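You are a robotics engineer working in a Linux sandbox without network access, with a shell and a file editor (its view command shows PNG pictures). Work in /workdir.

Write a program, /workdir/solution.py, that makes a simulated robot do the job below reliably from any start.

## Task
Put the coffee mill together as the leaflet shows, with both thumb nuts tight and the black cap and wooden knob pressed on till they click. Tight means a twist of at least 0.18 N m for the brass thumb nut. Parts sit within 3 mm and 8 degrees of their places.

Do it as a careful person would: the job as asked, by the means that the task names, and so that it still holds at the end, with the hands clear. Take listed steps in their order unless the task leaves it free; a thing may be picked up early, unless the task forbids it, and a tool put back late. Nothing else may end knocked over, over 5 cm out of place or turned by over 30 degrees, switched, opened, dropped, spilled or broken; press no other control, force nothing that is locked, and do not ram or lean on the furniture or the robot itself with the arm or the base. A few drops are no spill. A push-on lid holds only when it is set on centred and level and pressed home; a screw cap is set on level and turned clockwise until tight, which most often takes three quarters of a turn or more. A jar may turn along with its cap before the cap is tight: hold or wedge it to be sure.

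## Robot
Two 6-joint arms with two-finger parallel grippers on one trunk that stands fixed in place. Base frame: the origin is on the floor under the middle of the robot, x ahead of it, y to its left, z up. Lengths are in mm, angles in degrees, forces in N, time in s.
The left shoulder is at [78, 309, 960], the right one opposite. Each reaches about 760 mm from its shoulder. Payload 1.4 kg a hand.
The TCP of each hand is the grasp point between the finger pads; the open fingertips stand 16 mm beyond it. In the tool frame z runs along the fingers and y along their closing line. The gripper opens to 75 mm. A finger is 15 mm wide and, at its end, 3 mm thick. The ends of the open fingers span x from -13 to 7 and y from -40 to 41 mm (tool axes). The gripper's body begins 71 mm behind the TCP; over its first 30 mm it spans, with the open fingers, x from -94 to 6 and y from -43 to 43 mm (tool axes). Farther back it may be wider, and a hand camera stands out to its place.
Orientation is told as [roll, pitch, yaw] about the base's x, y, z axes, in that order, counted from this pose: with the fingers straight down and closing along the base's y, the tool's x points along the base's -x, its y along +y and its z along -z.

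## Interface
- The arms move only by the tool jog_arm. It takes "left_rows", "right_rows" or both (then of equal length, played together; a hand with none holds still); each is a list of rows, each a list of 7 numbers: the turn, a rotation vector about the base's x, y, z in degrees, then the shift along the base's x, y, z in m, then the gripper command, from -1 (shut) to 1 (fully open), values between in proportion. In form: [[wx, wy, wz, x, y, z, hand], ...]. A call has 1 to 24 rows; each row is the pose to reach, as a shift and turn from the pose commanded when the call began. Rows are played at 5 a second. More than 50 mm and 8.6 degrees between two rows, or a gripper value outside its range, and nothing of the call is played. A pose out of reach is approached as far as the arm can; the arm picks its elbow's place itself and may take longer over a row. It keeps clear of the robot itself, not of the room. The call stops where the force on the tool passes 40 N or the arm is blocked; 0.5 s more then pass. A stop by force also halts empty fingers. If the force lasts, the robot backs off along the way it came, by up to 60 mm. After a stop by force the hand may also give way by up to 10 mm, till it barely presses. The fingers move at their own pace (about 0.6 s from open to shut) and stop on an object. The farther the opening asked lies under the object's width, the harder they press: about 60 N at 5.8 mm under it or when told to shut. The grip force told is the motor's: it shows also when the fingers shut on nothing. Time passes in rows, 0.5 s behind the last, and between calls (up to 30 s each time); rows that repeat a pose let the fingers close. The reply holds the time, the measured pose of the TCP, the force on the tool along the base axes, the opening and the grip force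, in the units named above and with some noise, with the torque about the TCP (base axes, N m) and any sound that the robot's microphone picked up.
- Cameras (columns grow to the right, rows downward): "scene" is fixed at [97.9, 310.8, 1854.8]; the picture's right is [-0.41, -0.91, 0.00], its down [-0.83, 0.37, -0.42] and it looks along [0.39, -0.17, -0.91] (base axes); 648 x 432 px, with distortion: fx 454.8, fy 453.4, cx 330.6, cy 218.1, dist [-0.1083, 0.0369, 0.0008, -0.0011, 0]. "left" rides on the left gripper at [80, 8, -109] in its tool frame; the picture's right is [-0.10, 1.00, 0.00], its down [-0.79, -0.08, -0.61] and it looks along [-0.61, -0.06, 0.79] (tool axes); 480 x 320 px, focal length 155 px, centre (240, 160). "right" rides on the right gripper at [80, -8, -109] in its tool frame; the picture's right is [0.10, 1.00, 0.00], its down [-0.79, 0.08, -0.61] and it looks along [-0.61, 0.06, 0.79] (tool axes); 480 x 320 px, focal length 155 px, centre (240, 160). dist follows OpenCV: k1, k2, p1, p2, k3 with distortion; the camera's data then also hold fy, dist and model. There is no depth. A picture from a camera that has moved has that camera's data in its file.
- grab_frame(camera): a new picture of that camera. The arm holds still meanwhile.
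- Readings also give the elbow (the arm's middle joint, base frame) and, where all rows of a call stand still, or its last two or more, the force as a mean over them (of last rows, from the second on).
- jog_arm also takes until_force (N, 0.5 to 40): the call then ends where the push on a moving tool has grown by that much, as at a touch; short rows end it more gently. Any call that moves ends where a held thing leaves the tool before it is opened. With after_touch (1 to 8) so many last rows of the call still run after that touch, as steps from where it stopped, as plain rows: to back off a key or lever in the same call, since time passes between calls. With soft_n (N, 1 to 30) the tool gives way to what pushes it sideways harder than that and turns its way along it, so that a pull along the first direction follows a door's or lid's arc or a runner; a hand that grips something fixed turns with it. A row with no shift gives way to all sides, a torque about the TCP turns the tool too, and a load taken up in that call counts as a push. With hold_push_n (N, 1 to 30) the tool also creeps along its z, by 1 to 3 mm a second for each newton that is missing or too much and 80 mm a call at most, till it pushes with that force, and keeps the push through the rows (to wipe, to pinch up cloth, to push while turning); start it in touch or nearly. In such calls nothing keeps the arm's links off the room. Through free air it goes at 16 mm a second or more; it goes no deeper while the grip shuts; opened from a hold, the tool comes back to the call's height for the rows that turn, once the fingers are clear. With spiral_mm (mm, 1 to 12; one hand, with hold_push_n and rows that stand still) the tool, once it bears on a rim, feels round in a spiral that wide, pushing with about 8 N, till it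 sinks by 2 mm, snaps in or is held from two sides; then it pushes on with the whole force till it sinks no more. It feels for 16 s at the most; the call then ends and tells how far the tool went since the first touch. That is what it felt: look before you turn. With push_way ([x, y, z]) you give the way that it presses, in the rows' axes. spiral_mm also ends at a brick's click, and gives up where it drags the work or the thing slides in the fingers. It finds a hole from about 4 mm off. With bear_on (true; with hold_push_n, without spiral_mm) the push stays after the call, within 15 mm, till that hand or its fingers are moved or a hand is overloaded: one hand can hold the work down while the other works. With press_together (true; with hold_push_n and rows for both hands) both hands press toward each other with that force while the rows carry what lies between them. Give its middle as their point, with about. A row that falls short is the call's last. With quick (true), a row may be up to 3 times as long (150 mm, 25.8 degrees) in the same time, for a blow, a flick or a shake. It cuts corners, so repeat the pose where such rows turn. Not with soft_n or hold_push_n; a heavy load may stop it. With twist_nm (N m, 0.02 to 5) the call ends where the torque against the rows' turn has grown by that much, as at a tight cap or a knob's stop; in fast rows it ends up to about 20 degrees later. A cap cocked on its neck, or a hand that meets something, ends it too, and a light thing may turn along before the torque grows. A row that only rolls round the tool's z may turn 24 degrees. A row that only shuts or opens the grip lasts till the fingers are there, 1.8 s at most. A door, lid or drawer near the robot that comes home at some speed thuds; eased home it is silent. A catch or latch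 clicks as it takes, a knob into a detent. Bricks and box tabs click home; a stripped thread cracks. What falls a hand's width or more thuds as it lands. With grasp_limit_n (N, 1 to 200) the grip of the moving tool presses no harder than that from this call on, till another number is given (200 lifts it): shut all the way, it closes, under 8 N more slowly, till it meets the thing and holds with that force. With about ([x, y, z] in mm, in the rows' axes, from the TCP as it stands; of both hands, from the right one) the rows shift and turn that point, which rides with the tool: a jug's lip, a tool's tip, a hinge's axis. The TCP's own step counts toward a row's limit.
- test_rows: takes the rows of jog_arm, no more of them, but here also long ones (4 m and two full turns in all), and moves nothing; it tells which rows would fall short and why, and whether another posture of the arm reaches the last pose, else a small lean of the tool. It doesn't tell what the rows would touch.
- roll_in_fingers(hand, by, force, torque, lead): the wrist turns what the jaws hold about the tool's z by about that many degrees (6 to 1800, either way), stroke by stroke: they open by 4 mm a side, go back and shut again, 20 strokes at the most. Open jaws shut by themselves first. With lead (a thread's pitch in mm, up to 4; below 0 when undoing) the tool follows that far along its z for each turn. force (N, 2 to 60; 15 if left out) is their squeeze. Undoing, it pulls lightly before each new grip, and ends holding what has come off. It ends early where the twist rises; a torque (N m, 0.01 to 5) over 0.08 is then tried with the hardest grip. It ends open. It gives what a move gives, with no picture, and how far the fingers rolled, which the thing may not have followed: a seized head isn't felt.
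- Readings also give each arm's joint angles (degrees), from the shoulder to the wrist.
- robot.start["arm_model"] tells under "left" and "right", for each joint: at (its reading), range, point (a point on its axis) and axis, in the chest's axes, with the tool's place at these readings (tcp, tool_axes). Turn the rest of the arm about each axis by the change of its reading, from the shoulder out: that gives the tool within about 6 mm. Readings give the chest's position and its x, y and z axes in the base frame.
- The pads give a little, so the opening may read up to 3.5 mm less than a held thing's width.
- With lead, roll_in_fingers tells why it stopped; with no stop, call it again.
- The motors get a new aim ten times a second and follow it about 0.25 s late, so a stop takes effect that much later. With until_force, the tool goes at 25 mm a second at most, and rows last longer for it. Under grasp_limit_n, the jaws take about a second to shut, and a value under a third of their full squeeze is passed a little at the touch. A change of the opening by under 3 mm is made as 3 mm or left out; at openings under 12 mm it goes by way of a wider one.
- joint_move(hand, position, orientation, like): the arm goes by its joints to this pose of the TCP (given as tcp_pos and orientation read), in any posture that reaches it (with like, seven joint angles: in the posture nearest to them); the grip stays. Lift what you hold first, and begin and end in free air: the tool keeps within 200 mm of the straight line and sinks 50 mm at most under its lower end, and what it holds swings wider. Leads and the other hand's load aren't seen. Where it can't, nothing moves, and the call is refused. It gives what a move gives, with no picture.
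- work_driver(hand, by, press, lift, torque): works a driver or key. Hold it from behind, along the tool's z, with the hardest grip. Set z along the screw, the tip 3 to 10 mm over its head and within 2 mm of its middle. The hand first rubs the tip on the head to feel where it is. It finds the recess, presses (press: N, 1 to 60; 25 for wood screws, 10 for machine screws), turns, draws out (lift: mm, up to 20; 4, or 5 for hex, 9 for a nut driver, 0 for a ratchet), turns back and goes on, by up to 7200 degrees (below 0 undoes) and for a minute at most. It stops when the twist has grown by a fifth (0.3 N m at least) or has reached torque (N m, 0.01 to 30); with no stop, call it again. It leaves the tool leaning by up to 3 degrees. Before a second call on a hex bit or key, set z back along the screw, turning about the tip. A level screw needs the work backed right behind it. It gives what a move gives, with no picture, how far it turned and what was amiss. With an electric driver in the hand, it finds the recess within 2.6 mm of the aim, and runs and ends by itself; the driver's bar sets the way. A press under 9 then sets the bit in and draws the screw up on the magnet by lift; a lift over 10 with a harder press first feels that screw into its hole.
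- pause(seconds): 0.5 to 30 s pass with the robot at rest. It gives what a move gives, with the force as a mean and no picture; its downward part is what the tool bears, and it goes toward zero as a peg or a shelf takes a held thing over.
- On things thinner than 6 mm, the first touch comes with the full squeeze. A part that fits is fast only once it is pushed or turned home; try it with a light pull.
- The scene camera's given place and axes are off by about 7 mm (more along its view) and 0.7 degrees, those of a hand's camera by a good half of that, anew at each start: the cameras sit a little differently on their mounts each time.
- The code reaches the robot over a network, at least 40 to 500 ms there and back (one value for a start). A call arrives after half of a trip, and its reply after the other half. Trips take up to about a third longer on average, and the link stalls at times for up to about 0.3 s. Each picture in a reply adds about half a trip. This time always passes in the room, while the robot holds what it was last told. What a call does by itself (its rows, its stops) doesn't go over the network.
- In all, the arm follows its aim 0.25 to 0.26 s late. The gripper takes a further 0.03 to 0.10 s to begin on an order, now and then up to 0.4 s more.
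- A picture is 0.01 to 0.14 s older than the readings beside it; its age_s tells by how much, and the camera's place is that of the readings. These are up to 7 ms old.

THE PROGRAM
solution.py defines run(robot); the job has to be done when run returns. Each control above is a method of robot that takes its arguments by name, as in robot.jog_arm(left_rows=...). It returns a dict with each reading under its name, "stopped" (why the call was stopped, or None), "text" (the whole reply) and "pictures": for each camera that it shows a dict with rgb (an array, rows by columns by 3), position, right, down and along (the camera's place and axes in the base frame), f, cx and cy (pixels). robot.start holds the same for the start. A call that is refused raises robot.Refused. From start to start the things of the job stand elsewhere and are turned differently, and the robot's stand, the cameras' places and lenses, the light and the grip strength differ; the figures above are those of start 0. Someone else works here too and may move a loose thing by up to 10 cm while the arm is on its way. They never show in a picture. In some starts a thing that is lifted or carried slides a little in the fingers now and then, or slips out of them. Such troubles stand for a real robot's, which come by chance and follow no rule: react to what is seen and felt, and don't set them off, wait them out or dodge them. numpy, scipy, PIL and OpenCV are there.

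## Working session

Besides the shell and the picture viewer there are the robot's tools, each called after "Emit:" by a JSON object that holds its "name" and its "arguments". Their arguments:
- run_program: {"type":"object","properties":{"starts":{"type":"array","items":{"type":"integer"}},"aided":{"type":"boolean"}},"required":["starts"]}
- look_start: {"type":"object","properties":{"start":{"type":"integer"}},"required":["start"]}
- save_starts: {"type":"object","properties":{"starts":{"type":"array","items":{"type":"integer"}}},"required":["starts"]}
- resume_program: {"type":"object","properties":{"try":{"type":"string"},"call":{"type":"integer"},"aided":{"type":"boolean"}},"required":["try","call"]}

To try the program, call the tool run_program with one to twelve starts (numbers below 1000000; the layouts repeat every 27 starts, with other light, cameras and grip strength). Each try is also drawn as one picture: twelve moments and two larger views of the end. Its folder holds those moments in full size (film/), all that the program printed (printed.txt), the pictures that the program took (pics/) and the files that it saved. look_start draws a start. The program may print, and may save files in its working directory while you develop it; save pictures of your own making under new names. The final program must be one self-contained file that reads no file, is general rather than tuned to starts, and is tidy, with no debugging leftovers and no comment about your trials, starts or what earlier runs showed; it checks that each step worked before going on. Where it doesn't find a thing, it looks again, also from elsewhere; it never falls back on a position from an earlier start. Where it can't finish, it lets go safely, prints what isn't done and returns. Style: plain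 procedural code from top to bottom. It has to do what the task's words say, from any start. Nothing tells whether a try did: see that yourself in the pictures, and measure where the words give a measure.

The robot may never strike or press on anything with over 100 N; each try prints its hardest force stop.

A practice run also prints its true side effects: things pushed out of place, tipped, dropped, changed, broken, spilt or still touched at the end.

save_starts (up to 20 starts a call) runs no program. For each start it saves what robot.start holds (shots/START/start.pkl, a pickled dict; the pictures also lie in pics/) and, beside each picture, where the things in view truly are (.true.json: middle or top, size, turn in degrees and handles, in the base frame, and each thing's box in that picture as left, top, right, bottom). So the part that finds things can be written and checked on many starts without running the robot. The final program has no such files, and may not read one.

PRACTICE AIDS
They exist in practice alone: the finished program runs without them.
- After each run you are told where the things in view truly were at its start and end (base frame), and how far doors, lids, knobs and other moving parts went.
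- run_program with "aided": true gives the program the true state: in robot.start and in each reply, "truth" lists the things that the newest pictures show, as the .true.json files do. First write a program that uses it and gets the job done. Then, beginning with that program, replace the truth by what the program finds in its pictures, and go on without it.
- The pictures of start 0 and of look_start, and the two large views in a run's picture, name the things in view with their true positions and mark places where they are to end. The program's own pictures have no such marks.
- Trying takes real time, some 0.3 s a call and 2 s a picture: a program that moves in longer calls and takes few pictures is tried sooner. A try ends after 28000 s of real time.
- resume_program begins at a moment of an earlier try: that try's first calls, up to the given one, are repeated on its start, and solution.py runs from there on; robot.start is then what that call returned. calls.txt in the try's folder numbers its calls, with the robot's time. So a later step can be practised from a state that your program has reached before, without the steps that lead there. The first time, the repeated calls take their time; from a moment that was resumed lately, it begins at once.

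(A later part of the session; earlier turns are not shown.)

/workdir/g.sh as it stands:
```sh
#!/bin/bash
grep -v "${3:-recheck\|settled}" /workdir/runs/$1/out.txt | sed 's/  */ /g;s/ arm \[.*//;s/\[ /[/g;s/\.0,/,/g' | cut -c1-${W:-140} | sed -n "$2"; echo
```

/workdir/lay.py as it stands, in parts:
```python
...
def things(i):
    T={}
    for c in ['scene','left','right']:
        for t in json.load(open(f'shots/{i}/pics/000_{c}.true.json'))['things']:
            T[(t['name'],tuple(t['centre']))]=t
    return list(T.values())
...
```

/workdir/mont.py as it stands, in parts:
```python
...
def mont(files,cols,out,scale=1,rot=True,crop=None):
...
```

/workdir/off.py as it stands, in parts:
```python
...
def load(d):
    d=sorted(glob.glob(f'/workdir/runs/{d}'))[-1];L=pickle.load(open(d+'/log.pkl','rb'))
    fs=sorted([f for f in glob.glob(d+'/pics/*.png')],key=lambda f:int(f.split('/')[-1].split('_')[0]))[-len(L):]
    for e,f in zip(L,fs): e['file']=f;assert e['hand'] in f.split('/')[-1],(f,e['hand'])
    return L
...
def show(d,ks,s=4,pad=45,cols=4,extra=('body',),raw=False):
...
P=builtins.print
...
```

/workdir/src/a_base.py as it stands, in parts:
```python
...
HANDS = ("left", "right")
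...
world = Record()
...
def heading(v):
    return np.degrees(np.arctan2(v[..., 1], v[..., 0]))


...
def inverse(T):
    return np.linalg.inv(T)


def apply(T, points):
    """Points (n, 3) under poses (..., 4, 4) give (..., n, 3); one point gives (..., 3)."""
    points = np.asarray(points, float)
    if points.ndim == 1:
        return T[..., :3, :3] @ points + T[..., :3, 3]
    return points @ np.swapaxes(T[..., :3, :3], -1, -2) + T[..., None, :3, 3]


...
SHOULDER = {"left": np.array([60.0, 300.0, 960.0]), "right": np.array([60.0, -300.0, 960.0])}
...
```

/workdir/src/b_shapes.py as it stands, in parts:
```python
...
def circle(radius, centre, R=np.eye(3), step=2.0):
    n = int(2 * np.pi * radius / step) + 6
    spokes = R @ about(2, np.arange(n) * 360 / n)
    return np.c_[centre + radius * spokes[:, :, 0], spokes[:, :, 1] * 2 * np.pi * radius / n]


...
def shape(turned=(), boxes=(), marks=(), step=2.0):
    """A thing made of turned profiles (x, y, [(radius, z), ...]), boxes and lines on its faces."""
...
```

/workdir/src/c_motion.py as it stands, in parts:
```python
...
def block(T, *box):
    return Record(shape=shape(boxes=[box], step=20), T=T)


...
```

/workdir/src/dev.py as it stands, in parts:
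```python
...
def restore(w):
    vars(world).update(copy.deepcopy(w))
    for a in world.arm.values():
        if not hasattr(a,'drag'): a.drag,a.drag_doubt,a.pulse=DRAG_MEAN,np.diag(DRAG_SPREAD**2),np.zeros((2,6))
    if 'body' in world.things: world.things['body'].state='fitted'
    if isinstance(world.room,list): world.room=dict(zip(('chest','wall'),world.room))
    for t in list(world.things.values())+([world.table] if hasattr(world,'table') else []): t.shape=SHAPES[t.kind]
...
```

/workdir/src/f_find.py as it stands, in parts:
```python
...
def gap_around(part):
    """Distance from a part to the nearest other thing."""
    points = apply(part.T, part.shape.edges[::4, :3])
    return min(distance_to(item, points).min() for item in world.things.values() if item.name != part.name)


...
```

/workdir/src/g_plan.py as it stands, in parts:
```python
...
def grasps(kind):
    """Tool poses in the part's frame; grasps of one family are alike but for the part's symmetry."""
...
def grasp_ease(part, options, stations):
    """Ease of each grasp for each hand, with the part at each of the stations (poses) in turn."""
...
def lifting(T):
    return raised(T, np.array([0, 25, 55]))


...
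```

View /workdir/v/a.png

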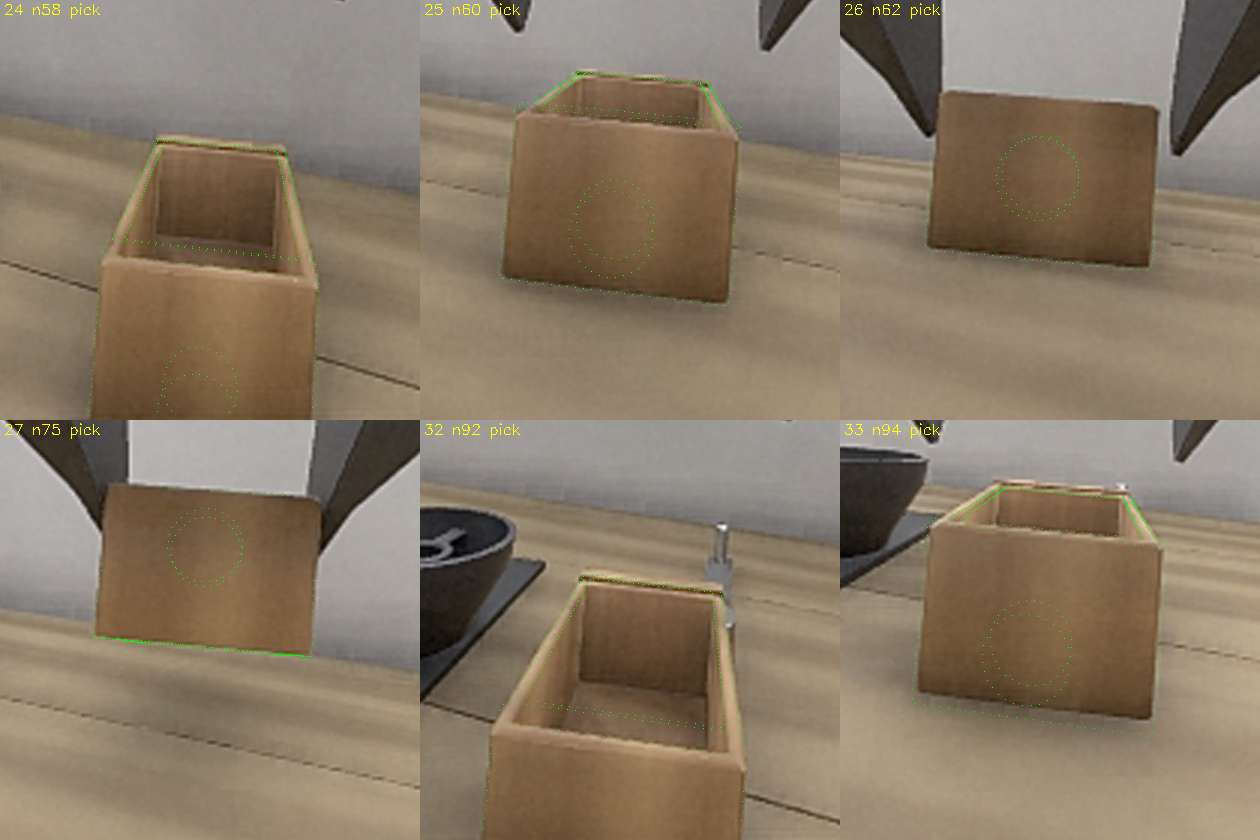

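```bash
cd /workdir && n=$(grep -v "recheck\|settled\|in hand" runs/039_start15/out.txt | grep -n "MARK lid" | cut -d: -f1); W=150 ./g.sh 039_start15 "$n,\$p" 'recheck\|settled\|in hand' | grep -v "lower\|watch\|width" | head -120
```

```text
MARK lid 687
 plan dial left True 0.96 0.96 0.9872307338389208 [39.76 45.46 93.49 13.06 -0.92 -1.77] [-11.57 25.24 91.66 35.13 -1.41 -2.66]
 aim 723 [-0.63 -1.02 -0. 1.1 -0.7 -0.38] 2.2
 aim 726 [0.02 -0.56 0. -0.29 0.36 -0.59] 0.7
 sink 728 0 [-0.05 0.15 -0. 0.53 -0.26 -1.61]
 enter 730 [0.23 0.5 0. 0.47 -0.57 -5.97] [([499, 209, 936.0], 43, 0, 186.0)]
 aim 730 [-0.41 -1.35 -0. 0.01 0.47 -1.03] 1.1
 aim 733 [-0.63 -1.32 -0. -0.23 -0.18 -1.04] 0.5
 flats 738 21 29 36 [0.15 -0.01 -0.26 -0.37 0.1 -13.2 ]
 sink 742 0 [0.16 -0.17 0.03 0.77 -0.11 1.62]
 sink 743 1 [0.07 -0.11 0.02 0.39 -0.33 0.58]
 seated 745 [-0.09 -0. -0. 0.71 -0.57 -0.16] [([499, 210, 891.0], 42, 1, 142.0)]
 INSPECT dial 0.60 174 1.6 [-2.13 -0.09 -0.24] [([499, 210, 891.0], 42, 2, 141.0)]
MARK dial 750
 plan crank left False 0.26 0.99 0.9631304442689018 [-44.08 56.87 70.13 53.02 0. -40.1 ] [64.57 51.68 80.17 48.14 0.01 41.25]
 down [-0.59 -0.15 -0.03 -0.15 -1.57 0.54]
 plan crank left True 0.94 0.97 0.9631304442689018 [60.93 37.86 106.02 16.75 -5.1 -14.24] [-12.47 32.61 74.97 53.32 6.03 16.87]
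 aim 802 [-0.24 -0.97 -0.1 0.15 -0.32 -0.53] 0.6
 sink 804 0 [0.01 0.22 0.15 -0.77 0.66 0.16]
 enter 806 [0.1 0.27 0.05 -0.76 0.22 -4.23] [([501, 163, 944.0], -84, 0, 189.0)]
 aim 806 [-0.29 -1.12 -0.05 1.2 -0.33 -2.77] 3.5
 aim 812 [-0.45 -0.87 0.05 1.32 -0.15 -1.14] 3.5
 aim 816 [-0.5 -0.25 -0.07 -0.16 0.24 -0.74] 0.6
 flats 821 4 24 35 [-0.4 0.63 0.13 -0. 0.24 -5.33]
 sink 825 0 [-0.25 0.2 0.03 -0.94 0. 0.67]
 seated 827 [-0.32 0.14 -0.11 -1.96 -0.47 0.91] [([503, 163, 917.0], -84, 0, 161.0)]
 INSPECT crank 0.36 290 1.5 [-2.57 0.2 -0.48] [([503, 163, 913.0], -85, 3, 156.0)]
crank: the crank is not home yet
 TROUBLE at 832 assemble [([503, 163, 913.0], -85, 3, 156.0)]
 INSPECT crank 0.39 292 3.6 [-2.32 0.77 -0.1 ] [([503, 163, 913.0], -85, 3, 156.0)]
 plan crank left True 0.96 0.95 0.9631304442689018 [-15.27 25.2 88.14 40.45 13.35 17.96] [-13.51 25.28 87.82 40.2 8.76 16.85]
 seated 860 [2.68 -2.09 -0.04 -3.4 0.03 0.08] [([503, 163, 914.0], -85, 3, 156.0)]
 INSPECT crank 0.66 320 2.8 [-2.7 0.42 0.22] [([503, 163, 913.0], -85, 3, 156.0)]
crank: the crank is not home yet
 TROUBLE at 865 assemble [([503, 163, 913.0], -85, 3, 156.0)]
 INSPECT crank 0.67 320 2.6 [-2.7 0.41 0.21] [([503, 163, 913.0], -85, 3, 156.0)]
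 plan crank left True 0.96 0.96 0.9631304442689018 [-14.64 23.93 90.12 38.38 11.18 16.07] [-13.51 25.28 87.82 40.2 8.76 16.85]
 seated 887 [2.5 -2.21 -0.81 -3.38 -0.02 0.02] [([503, 163, 914.0], -85, 3, 156.0)]
 INSPECT crank 0.62 333 3.1 [-2.18 0.41 -0.38] [([503, 163, 913.0], -85, 3, 156.0)]
crank: the crank is not home yet
 TROUBLE at 892 assemble [([503, 163, 913.0], -85, 3, 156.0)]
 INSPECT crank 0.62 332 2.9 [-2.17 0.42 -0.44] [([503, 163, 913.0], -85, 3, 156.0)]
 plan crank left True 0.96 0.96 0.9631304442689018 [-14.76 23.95 90.32 38.03 11.51 16.03] [-13.51 25.28 87.82 40.2 8.76 16.85]
 seated 921 [2.43 -2.44 -0.87 -3.99 -0.13 0.06] [([503, 163, 913.0], -85, 3, 156.0)]
 INSPECT crank 0.63 292 3.1 [-2.07 0.58 -0.49] [([503, 163, 913.0], -85, 3, 156.0)]
crank: the crank is not home yet
 TROUBLE at 926 assemble [([503, 163, 913.0], -85, 3, 156.0)]
 INSPECT crank 0.62 292 3.2 [-2.08 0.63 -0.42] [([503, 163, 913.0], -85, 3, 156.0)]
 plan crank left True 0.96 0.96 0.9631304442689018 [-14.79 23.67 90.81 37.49 11.56 15.76] [-13.51 25.28 87.82 40.2 8.76 16.85]
 seated 947 [2.38 -2.19 -0.99 -4.67 0.18 -0.09] [([503, 162, 913.0], -85, 3, 155.0)]
 INSPECT crank 0.60 290 2.9 [-2.14 0.38 -0.56] [([503, 162, 913.0], -85, 3, 156.0)]
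crank: the crank is not home yet
 TROUBLE at 952 assemble [([503, 162, 913.0], -85, 3, 156.0)]
 INSPECT crank 0.61 290 2.8 [-2.13 0.36 -0.53] [([503, 162, 913.0], -85, 3, 156.0)]
 plan crank left True 0.96 0.96 0.9631304442689018 [-14.72 24.22 89.85 38.49 11.33 15.81] [-13.51 25.28 87.82 40.2 8.76 16.85]
 seated 972 [2.91 -2.22 -0.43 -6.45 -0.11 0.02] [([503, 162, 913.0], -85, 3, 156.0)]
 INSPECT crank 0.61 360 2.8 [-1.87 0.41 -0.3 ] [([503, 163, 913.0], -85, 2, 156.0)]
MARK crank 977
 plan cap left True 0.94 0.99 0.991488241361029 [15.63 21.86 135.33 2.83 0.74 2. ] [-11.74 32. 72.36 55.66 -0.97 -2.67]
 aim 1011 [0.21 -0.71 0. -0.47 -0.92 -0.05] 2.3
 aim 1016 [0.71 -0.65 0.01 0.61 0.23 -0.32] 1.6
 aim 1019 [0.61 -0.5 0.01 0.08 -0.18 -0.33] 0.5
 sink 1021 0 [-0.37 -0.01 0.08 0.66 0.5 4.43]
 sink 1022 0 [-0.37 -0.26 0.05 0.9 0.67 3.93]
 sink 1023 1 [-0.32 -0.56 0.13 2.48 0.76 3.48]
 sink 1024 2 [-0.31 -0.56 0.07 2.41 0.43 3.48]
 sink 1025 3 [-0.35 -0.68 0.14 2.85 0.53 3.25]
 sink 1026 4 [-0.08 -0.4 -0.01 0.79 -0.42 2.71]
 sink 1027 5 [-0.97 -0.66 -0.18 2.33 -2.95 2.48]
 enter 1029 [-1.07 -0.76 0. 2.59 -2.12 -0.75] [([511, 207, 942.0], 150, 1, 192.0)]
 aim 1029 [0.89 -0.06 0.01 -2.18 2.04 7.25] 6.6
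 aim 1032 [0.31 -0.47 0. 1.29 1.09 0.5 ] 3.2
 aim 1038 [0.13 -0.2 0. 0.55 0.14 0.26] 1.3
 aim 1041 [0. 0.17 -0. -0.53 0. 0. ] 1.3
 aim 1044 [-0. -0.12 0. 0.13 0.02 0.25] 0.3
 sink 1046 0 [-0.1 -0.29 0.02 -0. 0.12 4.41]
 sink 1047 1 [-0.14 -0.45 -0.04 0.6 -0.46 3.21]
 sink 1048 2 [-0.24 -0.45 -0. 0.76 -0.58 3.15]
 sink 1049 3 [-0.22 -0.49 -0.03 1.13 -0.59 3.09]
 sink 1050 4 [-0.14 -0.27 -0.06 0.3 -0.43 3.05]
 sink 1051 5 [-0.6 -0.46 -0.08 1.42 -1.77 2.95]
 enter 1053 [-1.09 -0.58 -0. 1.65 -1.45 -0.52] [([510, 207, 942.0], 149, 2, 192.0)]
 aim 1053 [0.91 -0.25 0.01 -1.25 1.36 7.02] 4.2
 aim 1056 [0.12 0.13 0. -0.57 0.18 -3.94] 1.1
 aim 1063 [0.03 -0.5 0. -0.53 0.13 -0.69] 1.3
 aim 1070 [-0.02 -0.71 0. 0.44 -0.12 -1.17] 1.2
 aim 1074 [0.03 -0.72 0. 0.16 -0.07 -1.22] 0.5
 sink 1076 0 [-0.13 -0.12 -0. 0.04 0.14 4.17]
 sink 1077 1 [-0.07 -0.24 0.06 0.88 0.52 2.92]
 sink 1078 2 [-0.29 -0.66 -0.01 1.67 -0.34 2.81]
 sink 1079 3 [-0.14 -0.11 0.06 -0.07 0.57 2.99]
 sink 1080 4 [-0.21 -0.58 -0.14 1.07 -1.72 2.41]
 sink 1081 5 [-1.36 0.45 -0.27 -0.89 -3.57 2.71]
 enter 1083 [-1.02 0.72 -0. 0.96 -3.99 -1.15] [([509, 206, 942.0], 149, 3, 191.0)]
 aim 1083 [0.83 -1.55 0.01 -0.56 3.9 7.65] 10.0
 aim 1086 [-0.05 0.19 -0. -0.02 -0.8 -3.02] 2.1
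 aim 1092 [0.72 0.09 0.01 0.45 1.21 -2.1 ] 3.0
 aim 1096 [0.14 -0.3 0. -0.17 0.17 0.33] 0.5
 sink 1098 0 [-0.26 -0.38 -0.02 0.32 -0.58 3.51]
 sink 1099 1 [-0.25 -0.27 0.02 0.29 -0.34 2.66]
 sink 1100 2 [-0.32 -0.39 -0.03 0.88 -0.87 2.39]
 sink 1101 3 [-0.1 -0.6 0.12 2.14 0.15 2.84]
 sink 1102 4 [-0.45 -0.04 -0.14 -0.75 -1.19 2.55]
 sink 1103 5 [-0.82 -0.52 -0.04 2.58 -2.44 2.45]
 enter 1105 [-0.91 -1.32 -0. 2.56 -3.3 -1.19] [([511, 206, 942.0], 150, 2, 192.0)]
 aim 1105 [0.73 0.5 0. -2.17 3.21 7.69] 8.3
 aim 1108 [0.28 0.15 0. -0.51 1.61 -2.1 ] 4.0
 aim 1118 [-0.39 -0.27 -0. -0.5 -0.32 -0.76] 1.2
 aim 1123 [0. 0.25 -0. -0.31 -0.08 -1.3 ] 0.7
 sink 1125 0 [-0.03 -0.33 -0.01 0.5 -0.11 3.55]
 sink 1126 1 [-0.11 -0.43 0.01 0.68 -0.13 2.08]
 sink 1127 2 [-0.14 -0.18 -0.05 0.48 -0.57 3.02]
 sink 1128 3 [-0.18 -1. 0.01 1.11 -0.3 2.49]
 sink 1129 4 [-0.5 0.56 -0.2 -1.91 -1.91 2.74]
 sink 1130 5 [-1.5 3.84 -0.09 -18.45 -4.16 -5.37]
 enter 1132 [-1.71 5.76 -0. -16.73 -7.26 -9.49] [([490, 203, 934.0], 148, 7, 182.0)]
 sink 1133 0 [-1.52 3.31 -0.15 -16.57 -4.85 1.68]
 sink 1134 0 [-1.4 3.35 -0.21 -16.55 -4.5 1.15]
 sink 1135 1 [-1.27 3.32 -0.37 -16.36 -4.13 1.11]
 sink 1136 2 [-1.18 3.25 -0.44 -15.92 -3.85 0.74]
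```

```bash
cd /workdir && n=$(grep -v "recheck\|settled" runs/039_start15/out.txt | grep -n "MARK bush" | cut -d: -f1); W=150 ./g.sh 039_start15 "$n,\$p" | grep "guide\|MARK" | awk 'NR%2==1 || /MARK/' | head -60; cat > t1.py <<'E'
from off import *
L=load('039_start15')
ks=[k for k,e in enumerate(L) if 1017<=e['n']<=1019 or 1043<=e['n']<=1044 or 1000<=e['n']<=1005][:6]
P(ks)
show(L,ks,s=5,pad=42,cols=3)
E
python t1.py
```

```text
MARK bush 635
 in hand guide 0.38 93 [0.83 -0.09 0.24 0.52 0.83 0.54]
 in hand guide 0.42 72 [0.95 0.05 0.31 0.1 0.92 0.35]
 in hand guide 0.58 54 [0.18 -0.93 0.13 -0.13 0.77 0.3 ]
 in hand guide 0.59 55 [0.06 -1.24 0.16 -0.07 0.62 0.32]
 in hand guide 0.67 55 [-0.14 -1.72 0.14 -0.17 0.61 0.28]
MARK lid 687
 in hand guide 0.53 87 [-0.01 -1.57 0.2 -0.08 0.61 0.27]
 in hand guide 0.54 71 [0.02 -1.52 0.19 0.06 0.66 0.25]
 in hand guide 0.57 47 [0.01 -1.63 0.22 0.15 0.68 0.19]
 in hand guide 0.48 24 [0.11 -1.85 -0. 0.13 0.7 0.2 ]
 in hand guide 0.70 37 [-0.05 -2.27 -0.02 0.07 0.68 0.19]
MARK dial 750
 in hand guide 0.53 58 [0.11 -1.72 -0.01 0.15 0.66 0.21]
 in hand guide 0.60 46 [0.28 -1.51 -0. 0.18 0.62 0.14]
 in hand guide 0.64 15 [0.3 -1.48 0.04 0.18 0.62 0.12]
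 in hand guide 0.48 10 [0.37 -1.52 0.06 0.15 0.64 0.13]
 in hand guide 0.48 24 [0.15 -0.39 0.09 0.22 0.68 0.15]
 in hand guide 0.57 23 [0.12 0.36 0.1 0.26 0.67 0.16]
 in hand guide 0.58 23 [0.16 0.5 0.09 0.27 0.67 0.13]
 in hand guide 0.57 23 [0.21 0.7 0.1 0.28 0.67 0.1 ]
 in hand guide 0.58 23 [0.36 1.12 0.08 0.31 0.66 0.08]
 in hand guide 0.48 22 [0.26 2.23 0.18 0.4 0.68 0.09]
MARK crank 977
 in hand guide 0.22 44 [0.72 2.06 -0.02 0.39 0.63 0.11]
 in hand guide 0.22 37 [0.96 2.21 -0.06 0.4 0.62 0.18]
 in hand guide 0.23 37 [0.83 2.27 0.05 0.4 0.63 0.17]
 in hand guide 0.25 37 [0.88 2.22 -0.01 0.4 0.61 0.18]
 in hand guide 0.29 37 [0.86 2.07 -0.06 0.39 0.62 0.17]
 in hand guide 0.21 25 [-0.06 2.34 0.29 0.42 0.7 0.11]
 in hand guide 0.23 40 [0.74 2.02 0. 0.38 0.64 0.17]
 in hand guide 0.22 39 [0.6 1.97 0.07 0.39 0.64 0.17]
 in hand guide 0.22 42 [0.15 2.32 0.22 0.4 0.69 0.17]
 in hand guide 0.22 36 [0.2 2.22 0.29 0.4 0.68 0.13]
 in hand guide 0.28 42 [0.9 2.19 0.02 0.41 0.62 0.17]
 in hand guide 0.20 38 [0.04 2.47 0.27 0.44 0.69 0.1 ]
 in hand guide 0.41 8 [0.08 1.78 0.29 0.37 0.69 0.09]
[373, 374, 375, 382, 383, 392]
```

View /workdir/v/a.png

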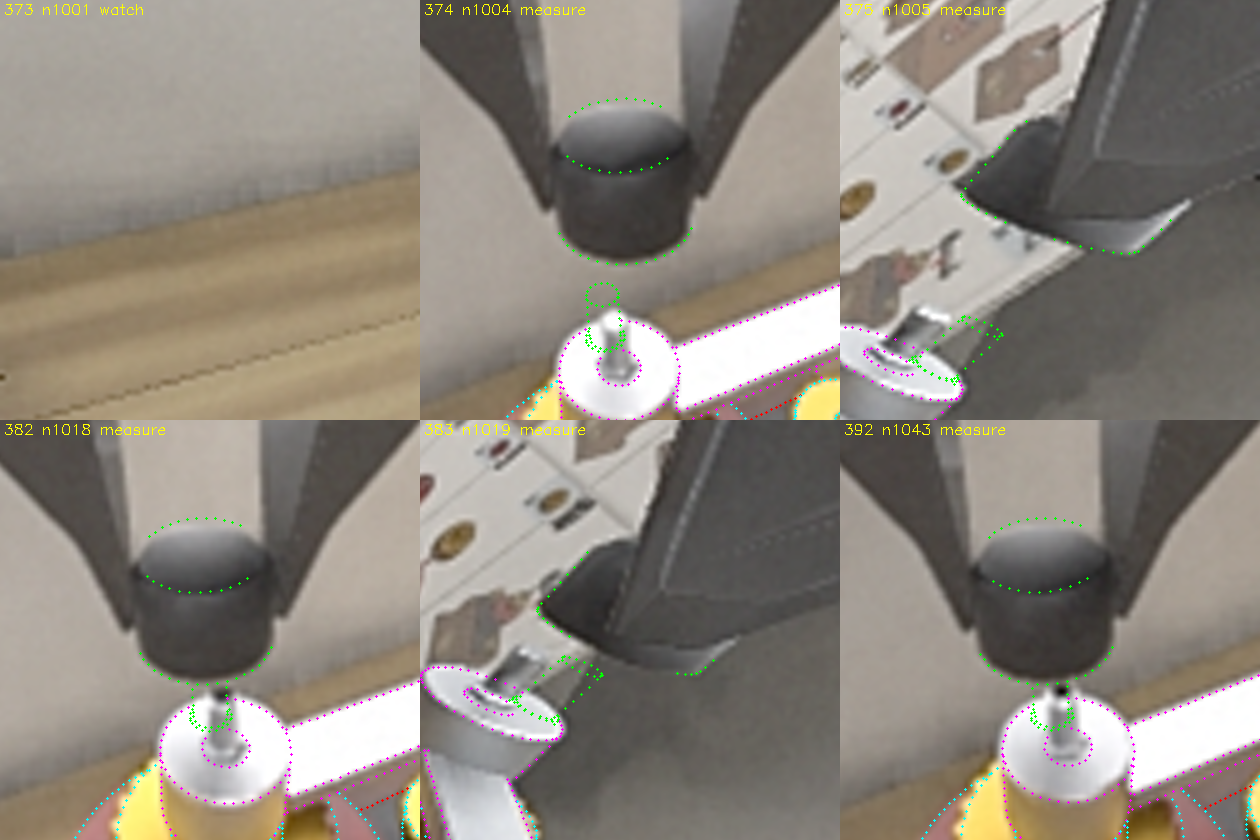

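```bash
cd /workdir && for r in 17 7; do W=150 ./g.sh 039_start$r "/plan bush/,/does not go on/p" 'recheck\|settled\|sink\|in hand 0' | grep -v "lower\|width" | head -48 | cut -c1-110; done
```

```text
 plan bush left True 0.20 0.97 0.3264577103484993 [6.71 35.61 127.16 -29.81 -10.92 -10. ] [-17.22 26.87 106.53
 watch [32.12 -24.93 21.74 187.64 -26.19 31.33]
 in hand guide 0.50 170 [0.12 0.24 0.08 0.5 -0.08 0.43]
 in hand guide 0.52 174 [0.11 0.23 0.23 0.43 -0.17 0.57]
 in hand guide 0.50 169 [0.21 0.27 0.47 0.34 0.02 0.6 ]
 aim 541 [0.07 -0.4 0. -0.1 0.18 -2.47] 0.5
 in hand guide 0.54 136 [0.26 0.32 0.62 0.25 0.13 0.6 ]
 enter 545 [-0.02 0.49 -0. 0.35 -0.31 -7.78] [([530, 144, 934.0], 141, 0, 185.0)]
 aim 545 [-0.2 -1.24 0. 0.27 0.12 0.28] 0.4
 in hand guide 0.53 104 [0.34 0.3 0.66 0.22 0.31 0.53]
 enter 549 [-0.27 0.43 -0. -0.55 -0.05 -8.22] [([529, 144, 919.0], 141, 0, 170.0)]
 in hand guide 0.51 94 [0.31 0.08 0.63 0.21 0.48 0.46]
 aim 552 [0.29 -0.55 0. 0.19 -0.08 -0.71] 0.6
 in hand guide 0.48 62 [0.4 -0.16 0.44 0.15 0.61 0.55]
 enter 555 [0.13 1.86 -0. -0.89 0.55 -4.65] [([528, 145, 885.0], 141, 1, 136.0)]
 in hand guide 0.49 56 [0.54 0.27 0.39 0.14 0.66 0.67]
 aim 558 [-0.32 -0.88 -0. 1.3 -0.67 -0.45] 3.5
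 in hand guide 0.48 58 [0.62 1. 0.36 0.13 0.62 0.79]
 aim 561 [0.02 -0.2 0. 0.74 0.02 -1.13] 2.5
 in hand guide 0.48 58 [0.64 1.7 0.29 0.13 0.61 0.91]
 aim 567 [-0.32 0.18 -0. 0.3 -0.16 -1.42] 1.5
 in hand guide 0.47 60 [0.69 2.22 0.18 0.13 0.63 1.04]
 aim 574 [-0.2 -0.38 -0. 0.64 -0.26 -1.11] 2.2
 in hand guide 0.45 61 [0.86 2.73 0. 0.09 0.55 1.15]
 aim 586 [0.53 -0.9 0.01 1.03 -0.1 -0.97] 3.1
 in hand guide 0.48 59 [0.82 3.15 -0.07 0.09 0.59 1.27]
 aim 592 [-0.02 -1.78 0. 0.76 0.04 -0.7 ] 2.3
 in hand guide 0.48 61 [0.86 3.53 -0.18 0.08 0.6 1.38]
 aim 604 [-0.44 -2.09 0. 0.96 -0.25 -0.55] 2.7
 in hand guide 0.48 64 [0.99 3.94 -0.28 0.1 0.63 1.48]
 in hand guide 0.47 66 [1.01 4.55 -0.25 0.11 0.55 1.61]
 enter 625 [0.56 1.28 0. -0.28 0.1 -0.71] [([533, 144, 865.0], 144, 1, 116.0)]
 aim 625 [-0.79 -2.03 -0. 1.82 -0.57 7.21] 1.6
 in hand guide 0.43 78 [1.41 5.03 -0.4 0.18 0.45 1.68]
 aim 628 [-0.58 -2.03 0. 3.2 -1.46 3.73] 5.9
 in hand guide 0.44 77 [1.69 5.76 -0.38 0.28 0.39 1.77]
 aim 640 [-1.08 -1.95 -0. 3.78 -1.78 3.68] 7.4
 in hand guide 0.44 78 [1.77 5.67 -0.48 0.27 0.33 1.87]
 aim 652 [-0.38 -2.28 0. 3.95 -1.53 3.77] 7.7
 in hand guide 0.44 80 [1.88 5.78 -0.51 0.28 0.25 1.91]
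 aim 664 [0.09 -2.11 0. 4.18 -1.37 3.73] 8.3
 in hand guide 0.44 79 [1.88 5.91 -0.56 0.3 0.19 1.91]
 aim 667 [-0.38 -1.99 0. 4.7 -1.64 3.82] 9.6
 in hand guide 0.43 81 [1.75 5.66 -0.42 0.31 0.13 1.94]
 aim 670 [-0.29 -1.65 0. 4.55 -1.69 3.87] 9.2
 in hand guide 0.42 81 [1.81 5.78 -0.36 0.33 0.09 1.96]
 in hand guide 0.43 79 [1.73 6.3 -0.13 0.37 0.03 2.05]
 enter 682 [0.42 1.37 0. -2.23 0.85 -1.04] [([533, 144, 865.0], 146, 1, 116.0)]
 plan bush left True 0.18 0.98 0.3119073903551128 [0.19 30.26 156.05 -61.11 -5.8 -4.08] [-15.25 26.9 111.88 -1
 watch [32.12 -14.53 21.74 187.64 -26.19 31.33]
 in hand guide 0.50 170 [0.23 0.16 -0.16 0.04 0.38 0.57]
 in hand guide 0.48 171 [0.25 0.12 -0.26 0.05 0.42 0.44]
 aim 533 [-0.05 -0.65 0. -0.51 -0.29 -4.14] 0.9
 in hand guide 0.51 146 [0.28 -0.08 -0.29 0.07 0.41 0.35]
 enter 538 [-0.21 -0.25 0. -2.11 1.09 -3.92] [([567, 174, 938.0], -155, 1, 188.0)]
 aim 538 [0.02 -0.46 0. 2.44 -1.18 -3.58] 4.4
 in hand guide 0.51 144 [0.24 0.03 -0.35 -0.01 0.33 0.12]
 aim 543 [0.02 -0.15 0. 0.55 -0.29 -0.36] 1.0
 in hand guide 0.49 106 [0.34 -1.25 -0.46 -0.16 0.37 0.08]
 enter 548 [0.05 1.03 -0. -2.35 0.54 -7.44] [([565, 173, 920.0], -155, 1, 171.0)]
 in hand guide 0.46 97 [0.29 0.14 -0.33 -0.09 0.26 0.25]
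 aim 551 [-0.23 -0.46 -0. 0.43 0.07 -4.73] 2.0
 in hand guide 0.52 89 [0.28 0.67 -0.59 -0.1 0.29 0.38]
 aim 557 [-0.35 -1.64 0. 1.63 0.19 2.88] 2.5
 in hand guide 0.48 96 [0.2 0.73 -0.27 -0.21 0.17 0.46]
 aim 564 [-0.23 -0.61 -0. -0.46 0.07 0.34] 1.0
 in hand guide 0.49 95 [0.16 0.8 -0.04 -0.32 0.08 0.53]
 aim 567 [-0.31 -0.81 -0. -0.08 -0.04 0.74] 0.4
 in hand guide 0.21 61 [-0.03 0.41 -0.42 -0.47 -0.09 0.56]
 enter 572 [-0.1 0.99 -0. -5.44 -0.26 -8.44] [([565, 173, 881.0], -155, 1, 132.0)]
 in hand guide 0.52 63 [0.67 1.6 -0.11 -0.21 0.17 0.58]
 in hand guide 0.53 60 [1.32 2.79 -0.2 -0.01 0.35 0.67]
 aim 578 [-0.1 0.01 -0. 1.1 -0.41 -5.64] 5.1
 in hand guide 0.54 59 [1.48 3.82 -0.12 0.06 0.4 0.87]
 aim 590 [0.93 -1.47 0.01 3.26 -0.24 1.05] 7.7
 in hand guide 0.48 56 [0.48 4.27 0.48 0.05 0.51 0.94]
 aim 602 [1.55 -1.4 0.01 1.29 -0.23 -1.06] 3.7
 in hand guide 0.52 57 [0.66 4.75 0.4 0.06 0.42 1. ]
 aim 614 [1.28 -1.87 0.01 1.43 -0.34 -0.29] 3.7
 in hand guide 0.51 59 [0.81 4.9 0.24 0.07 0.48 1.07]
 aim 626 [0.73 -2.38 0.01 1.6 -0.33 -0.05] 4.0
 in hand guide 0.52 56 [1.01 5.24 0.09 0.06 0.46 1.18]
 aim 638 [0.84 -2.75 0.01 2.21 -0.56 -0.18] 5.6
 in hand guide 0.54 55 [1.35 6.3 -0.07 0.16 0.49 1.34]
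 aim 650 [0.84 -3.93 0.01 3.34 -0.68 1.71] 7.6
 in hand guide 0.58 51 [1.44 6.74 -0.2 0.24 0.49 1.46]
 in hand guide 0.55 50 [1.68 7.33 -0.43 0.31 0.49 1.6 ]
 enter 662 [-0.31 -0.37 0. -2.26 0.3 0.92] [([576, 172, 866.0], -151, 4, 115.0)]
 aim 662 [0.12 -0.33 0. 3.5 -0.64 5.58] 6.1
 in hand guide 0.54 50 [1.77 7.16 -0.71 0.34 0.55 1.67]
 aim 665 [-0.07 -0.92 0. 4.3 -0.99 5.24] 8.4
 in hand guide 0.55 51 [1.87 7.07 -0.98 0.37 0.63 1.74]
 aim 668 [-0.29 -1.77 0. 4.38 -1.06 4.55] 8.9
 in hand guide 0.57 51 [1.94 7.17 -1.08 0.38 0.68 1.85]
 aim 671 [-0.26 -0.81 -0. 4.51 -0.93 4.84] 9.1
 in hand guide 0.55 51 [1.91 6.92 -1.2 0.38 0.74 1.9 ]
```

```bash
cd /workdir && cat lay.py | head -40; ls shots | tr '\n' ' '; cat dims.py | head -20; cat t8.py | head -40
```

```text
import json,pickle,numpy as np,cv2
def things(i):
    T={}
    for c in ['scene','left','right']:
        for t in json.load(open(f'shots/{i}/pics/000_{c}.true.json'))['things']:
            T[(t['name'],tuple(t['centre']))]=t
    return list(T.values())
if __name__=='__main__':
    by={}
    for i in range(27):
        for t in things(i): by.setdefault(t['name'],[]).append((i,t))
    for n,l in by.items():
        c=np.array([t['centre'] for i,t in l])
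        print(n,len(l),c.min(0),c.max(0),{tuple(t['size']) for i,t in l},{t['tilt'] for i,t in l},{tuple(t['foot_top_z']) for i,t in l})
    for i in range(27):
        d=pickle.load(open(f'shots/{i}/start.pkl','rb'))
        p=d['pictures']
        print(i,p['scene']['position'].round(),p['scene']['rgb'].shape[:2],p['scene']['f'],p['left']['f'],p['right']['f'],d['left_tcp_pos'],d['right_tcp_pos'],d['chest position'],[ (t['centre'],t['yaw']) for t in things(i) if t['name']=='leaflet'])
0 1 10 11 12 13 14 15 16 17 18 19 2 20 21 22 23 24 25 26 3 4 5 6 7 8 9 D0=dict(
body=dict(bx=56,by=115,bz=8,tx=49,ty=94,t0=53,t1=76,px=44,py=90,pw=30,sy=75,sz=102,pin=73,l0=37,l1=84,lz0=21,lz1=41,hr=26,hz=59,hi=20,sr=3.9,nx=44,ny=103),
ring=dict(r=25,h=17.5,ri=20.5,rj=17.5,zj=9),
bush=dict(r0=9,z=12,r=13.5,h=18,ri=6.5),
cap=dict(r=13,z=16,r1=11,h=20),
dial=dict(r=23.3,z=8,r1=11,h=18,f=10.5),
nut=dict(r0=9,z=4.5,r=14.6,h=18,ri=3.4),
knob=dict(r=14,z0=2,r0=12.5,z1=36,r1=10.5,h=40,ri=4.3),
lid=dict(r0=35,z0=4,r=40,z1=7,z2=10,r1=14,h=23,ri=7),
spindle=dict(r0=16,z0=3,r1=10,z1=20,r=6,z2=80,rh=5.3,z3=118,rp=4,h=132),
hopper=dict(x=88,y=30,t=4,r0=22,z0=8,r=40,z1=36,h=46,ri=36.5,rh=13,rb=9.5,zh=38,w=4,hx=75,hr=4.7,rl=19),
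crank=dict(r=13,h=14,w=8,t=5,l=103,px=95,pr=4,ph=30,f=10.5),
drawer=dict(b=-53,f=27,w=27,h=40,t=3,pf=34,pw=28,ph=42,kz=21,sr=4,k0=45,k1=53,kr=9))
def build(n,d):
    g=type('o',(),d);O=(0,0)
    if n=='body': return shape([(O,[(g.hr,g.t1),(g.hr,g.t1-0.1)])]+[((0,s*g.sy),[(g.sr,g.t1),(g.sr,g.sz),(0,g.sz)]) for s in(1,-1)],[(-g.bx,g.bx,-g.by,g.by,0,g.bz),(-g.tx,g.tx,-g.ty,g.ty,g.t0,g.t1),(-g.px,g.px,g.pw,g.py,g.bz,g.t0),(-g.px,g.px,-g.py,-g.pw,g.bz,g.t0)],[loop([(-g.px-.3,-y,z) for y,z in[(g.l0,g.lz0),(g.l1,g.lz0),(g.l1,g.lz1),(g.l0,g.lz1)]])]+[circle_points(5.3,[a*g.nx,b*g.ny,g.bz+1.5]) for a in(1,-1) for b in(1,-1)])
    if n=='ring': return shape([(O,[(g.r,0),(g.r,g.h),(g.ri,g.h),(g.rj,g.zj),(g.rj,0)])])
    if n=='bush': return shape([(O,[(0,0),(g.r0,0),(g.r0,g.z),(g.r,g.z),(g.r,g.h),(0,g.h)])],[],[circle_points(g.ri,[0,0,g.h])])
    if n=='nut': return build('bush',d)
    if n=='cap': return shape([(O,[(0,0),(g.r,0),(g.r,g.z),(g.r1,g.h),(0,g.h)])])
from off import *
D=pickle.load(open('v/lags.pkl','rb'))
def grav(q):
    a, side = link_angles(q), np.radians(q[..., 4])
    wrist = 0.6 * np.sin(a[..., 2]) * (1 + np.cos(side));elbow = wrist + 5.5 * np.sin(a[..., 1])
    return np.stack([0*side,elbow + 9 * np.sin(a[..., 0]), elbow, wrist, 0.6 * np.sin(side) * np.cos(a[..., 2]),0*side], -1)
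A=np.vstack([v for v in D.values()]);q,lag,way=A[:,:6],A[:,6:12],A[:,12:];g=grav(q)
im=np.full((800,1500,3),255,np.uint8)
for j in range(6):
    ok=np.abs(way[:,j])==1;X=np.c_[way[:,j],way[:,j]*abs(g[:,j]),g[:,j],np.ones(len(q))][ok];y=lag[ok,j]
    r=least_squares(lambda p:X@p-y,np.zeros(4),loss='cauchy',f_scale=.2);print(j,r.x.round(3).tolist(),'mad',1.48*np.median(abs(r.fun)),ok.sum())
    x=g[:,j]/abs(g[:,j]).max() if 0<j<5 else q[:,j]/120
    for a,b,w in zip(x[ok],y,way[ok,j]): cv2.circle(im,(int(j%3*500+250+a*230),int(j//3*400+200-b*70)),1,(255,0,0) if w>0 else (0,0,255),-1)
    for k in(-2,-1,0,1,2): cv2.line(im,(j%3*500+10,j//3*400+200-k*70),(j%3*500+490,j//3*400+200-k*70),(200,200,200))
cv2.imwrite('v/a.png',im)
```

```bash
cd /workdir && ls v/s_*.pkl | tr '\n' ' '; ls -d runs/*/w_survey.pkl | tr '\n' ' '; tail -3 dims.py | cut -c1-400
```

```text
v/s_010_start0.pkl v/s_010_start3.pkl v/s_011_start13.pkl v/s_011_start14.pkl v/s_011_start15.pkl v/s_011_start16.pkl v/s_011_start17.pkl v/s_011_start18.pkl v/s_011_start19.pkl v/s_011_start20.pkl v/s_011_start21.pkl v/s_011_start22.pkl v/s_011_start23.pkl v/s_011_start24.pkl runs/015_start1/w_survey.pkl runs/015_start10/w_survey.pkl runs/015_start11/w_survey.pkl runs/015_start12/w_survey.pkl runs/015_start2/w_survey.pkl runs/015_start4/w_survey.pkl runs/015_start5/w_survey.pkl runs/015_start7/w_survey.pkl runs/015_start8/w_survey.pkl runs/015_start9/w_survey.pkl runs/039_start0/w_survey.pkl runs/039_start10/w_survey.pkl runs/039_start11/w_survey.pkl runs/039_start12/w_survey.pkl runs/039_start14/w_survey.pkl runs/039_start15/w_survey.pkl runs/039_start16/w_survey.pkl runs/039_start17/w_survey.pkl runs/039_start4/w_survey.pkl runs/039_start6/w_survey.pkl runs/039_start7/w_survey.pkl runs/039_start8/w_survey.pkl     if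 n=='drawer': R=R@rx(90)
    if n=='knob': R=R@ry(-90);c=c+[0,0,14]-R@[0,0,20]
    return pose(R,c)
```

```bash
cd /workdir && cat >> off.py <<'E'

import os
def layout(k):
    for f in sorted(glob.glob(f'/workdir/runs/*_start{k}/w_survey.pkl'))[::-1]+sorted(glob.glob(f'/workdir/v/s_*_start{k}.pkl'))[::-1]:
        w=pickle.load(open(f,'rb'))
        restore(w if isinstance(w,dict) else w[0]);world.heard=''
        world.drawer_lane=block(world.things['body'].T,-165,-50,-42,42,0,60)
        return f
def topmap(hl=(),s=0.8):
    im=np.full((int(520*s),int(1300*s),3),255,np.uint8);px=lambda p:(int((650-p[1])*s),int((800-p[0])*s))
    for t in [world.table]+list(world.things.values()):
        c=(0,0,255) if t.name in hl else (0,0,0)
        for p in apply(t.T,t.shape.edges[:,:3]): cv2.circle(im,px(p),0,c,-1)
        cv2.putText(im,t.name,px(t.T[:3,3]+[0,-15,0]),0,.35,(255,0,0) if c[2]==0 else c)
    for h in HANDS:
        for r in (500,600): cv2.circle(im,px(SHOULDER[h]),int(r*s),(200,200,200))
    return im
E
cat > t1.py <<'E'
from off import *
ims=[]
for k in range(25):
    f=layout(k);bad=[]
    if len([t for t in world.things.values() if t.state=='loose'])<12: P(k,f,'only',len(world.things))
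    for n,t in world.things.items():
        if t.state=='loose':
            m=grasp_ease(t,grasps(t.kind),lifting(t.T)).max()
            if m<0.2: bad.append(n);P(k,n,'%.2f'%m,'rel body',apply(inverse(world.things['body'].T),t.T[:3,3])[:2].round(),'R',[round(np.linalg.norm((t.T[:3,3]-SHOULDER[h])[:2])) for h in HANDS],'gap %.0f'%gap_around(t),'yaw %.0f'%heading(t.T[:3,2 if n=='knob' else 0]),'body',world.things['body'].T[:2,3].round())
    if bad: m=topmap(bad,.62);cv2.putText(m,str(k),(5,20),0,.7,(0,0,0));ims.append(m)
mont(ims,2,'v/a.png',rot=False)
E
python t1.py
```

```text
1 ring -0.01 rel body [86. 75.] R [572, 636] gap 5 yaw -4 body [490.  -5.]
2 ring -0.29 rel body [ 85. -11.] R [601, 610] gap 4 yaw -1 body [502.  21.]
2 knob -0.32 rel body [ 108. -135.] R [688, 579] gap 38 yaw 94 body [502.  21.]
3 /workdir/v/s_010_start3.pkl only 2
5 crank -0.28 rel body [  93. -114.] R [673, 576] gap 24 yaw -93 body [512.  16.]
5 bush -0.26 rel body [91. 15.] R [608, 635] gap 22 yaw -2 body [512.  16.]
9 right nut -0.05 rel body [102. -12.] R [656, 669] gap 29 yaw 1 body [548.  24.]
13 /workdir/v/s_011_start13.pkl only 2
18 /workdir/v/s_011_start18.pkl only 2
19 /workdir/v/s_011_start19.pkl only 2
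20 /workdir/v/s_011_start20.pkl only 2
21 /workdir/v/s_011_start21.pkl only 2
22 /workdir/v/s_011_start22.pkl only 2
23 /workdir/v/s_011_start23.pkl only 2
24 /workdir/v/s_011_start24.pkl only 2
```

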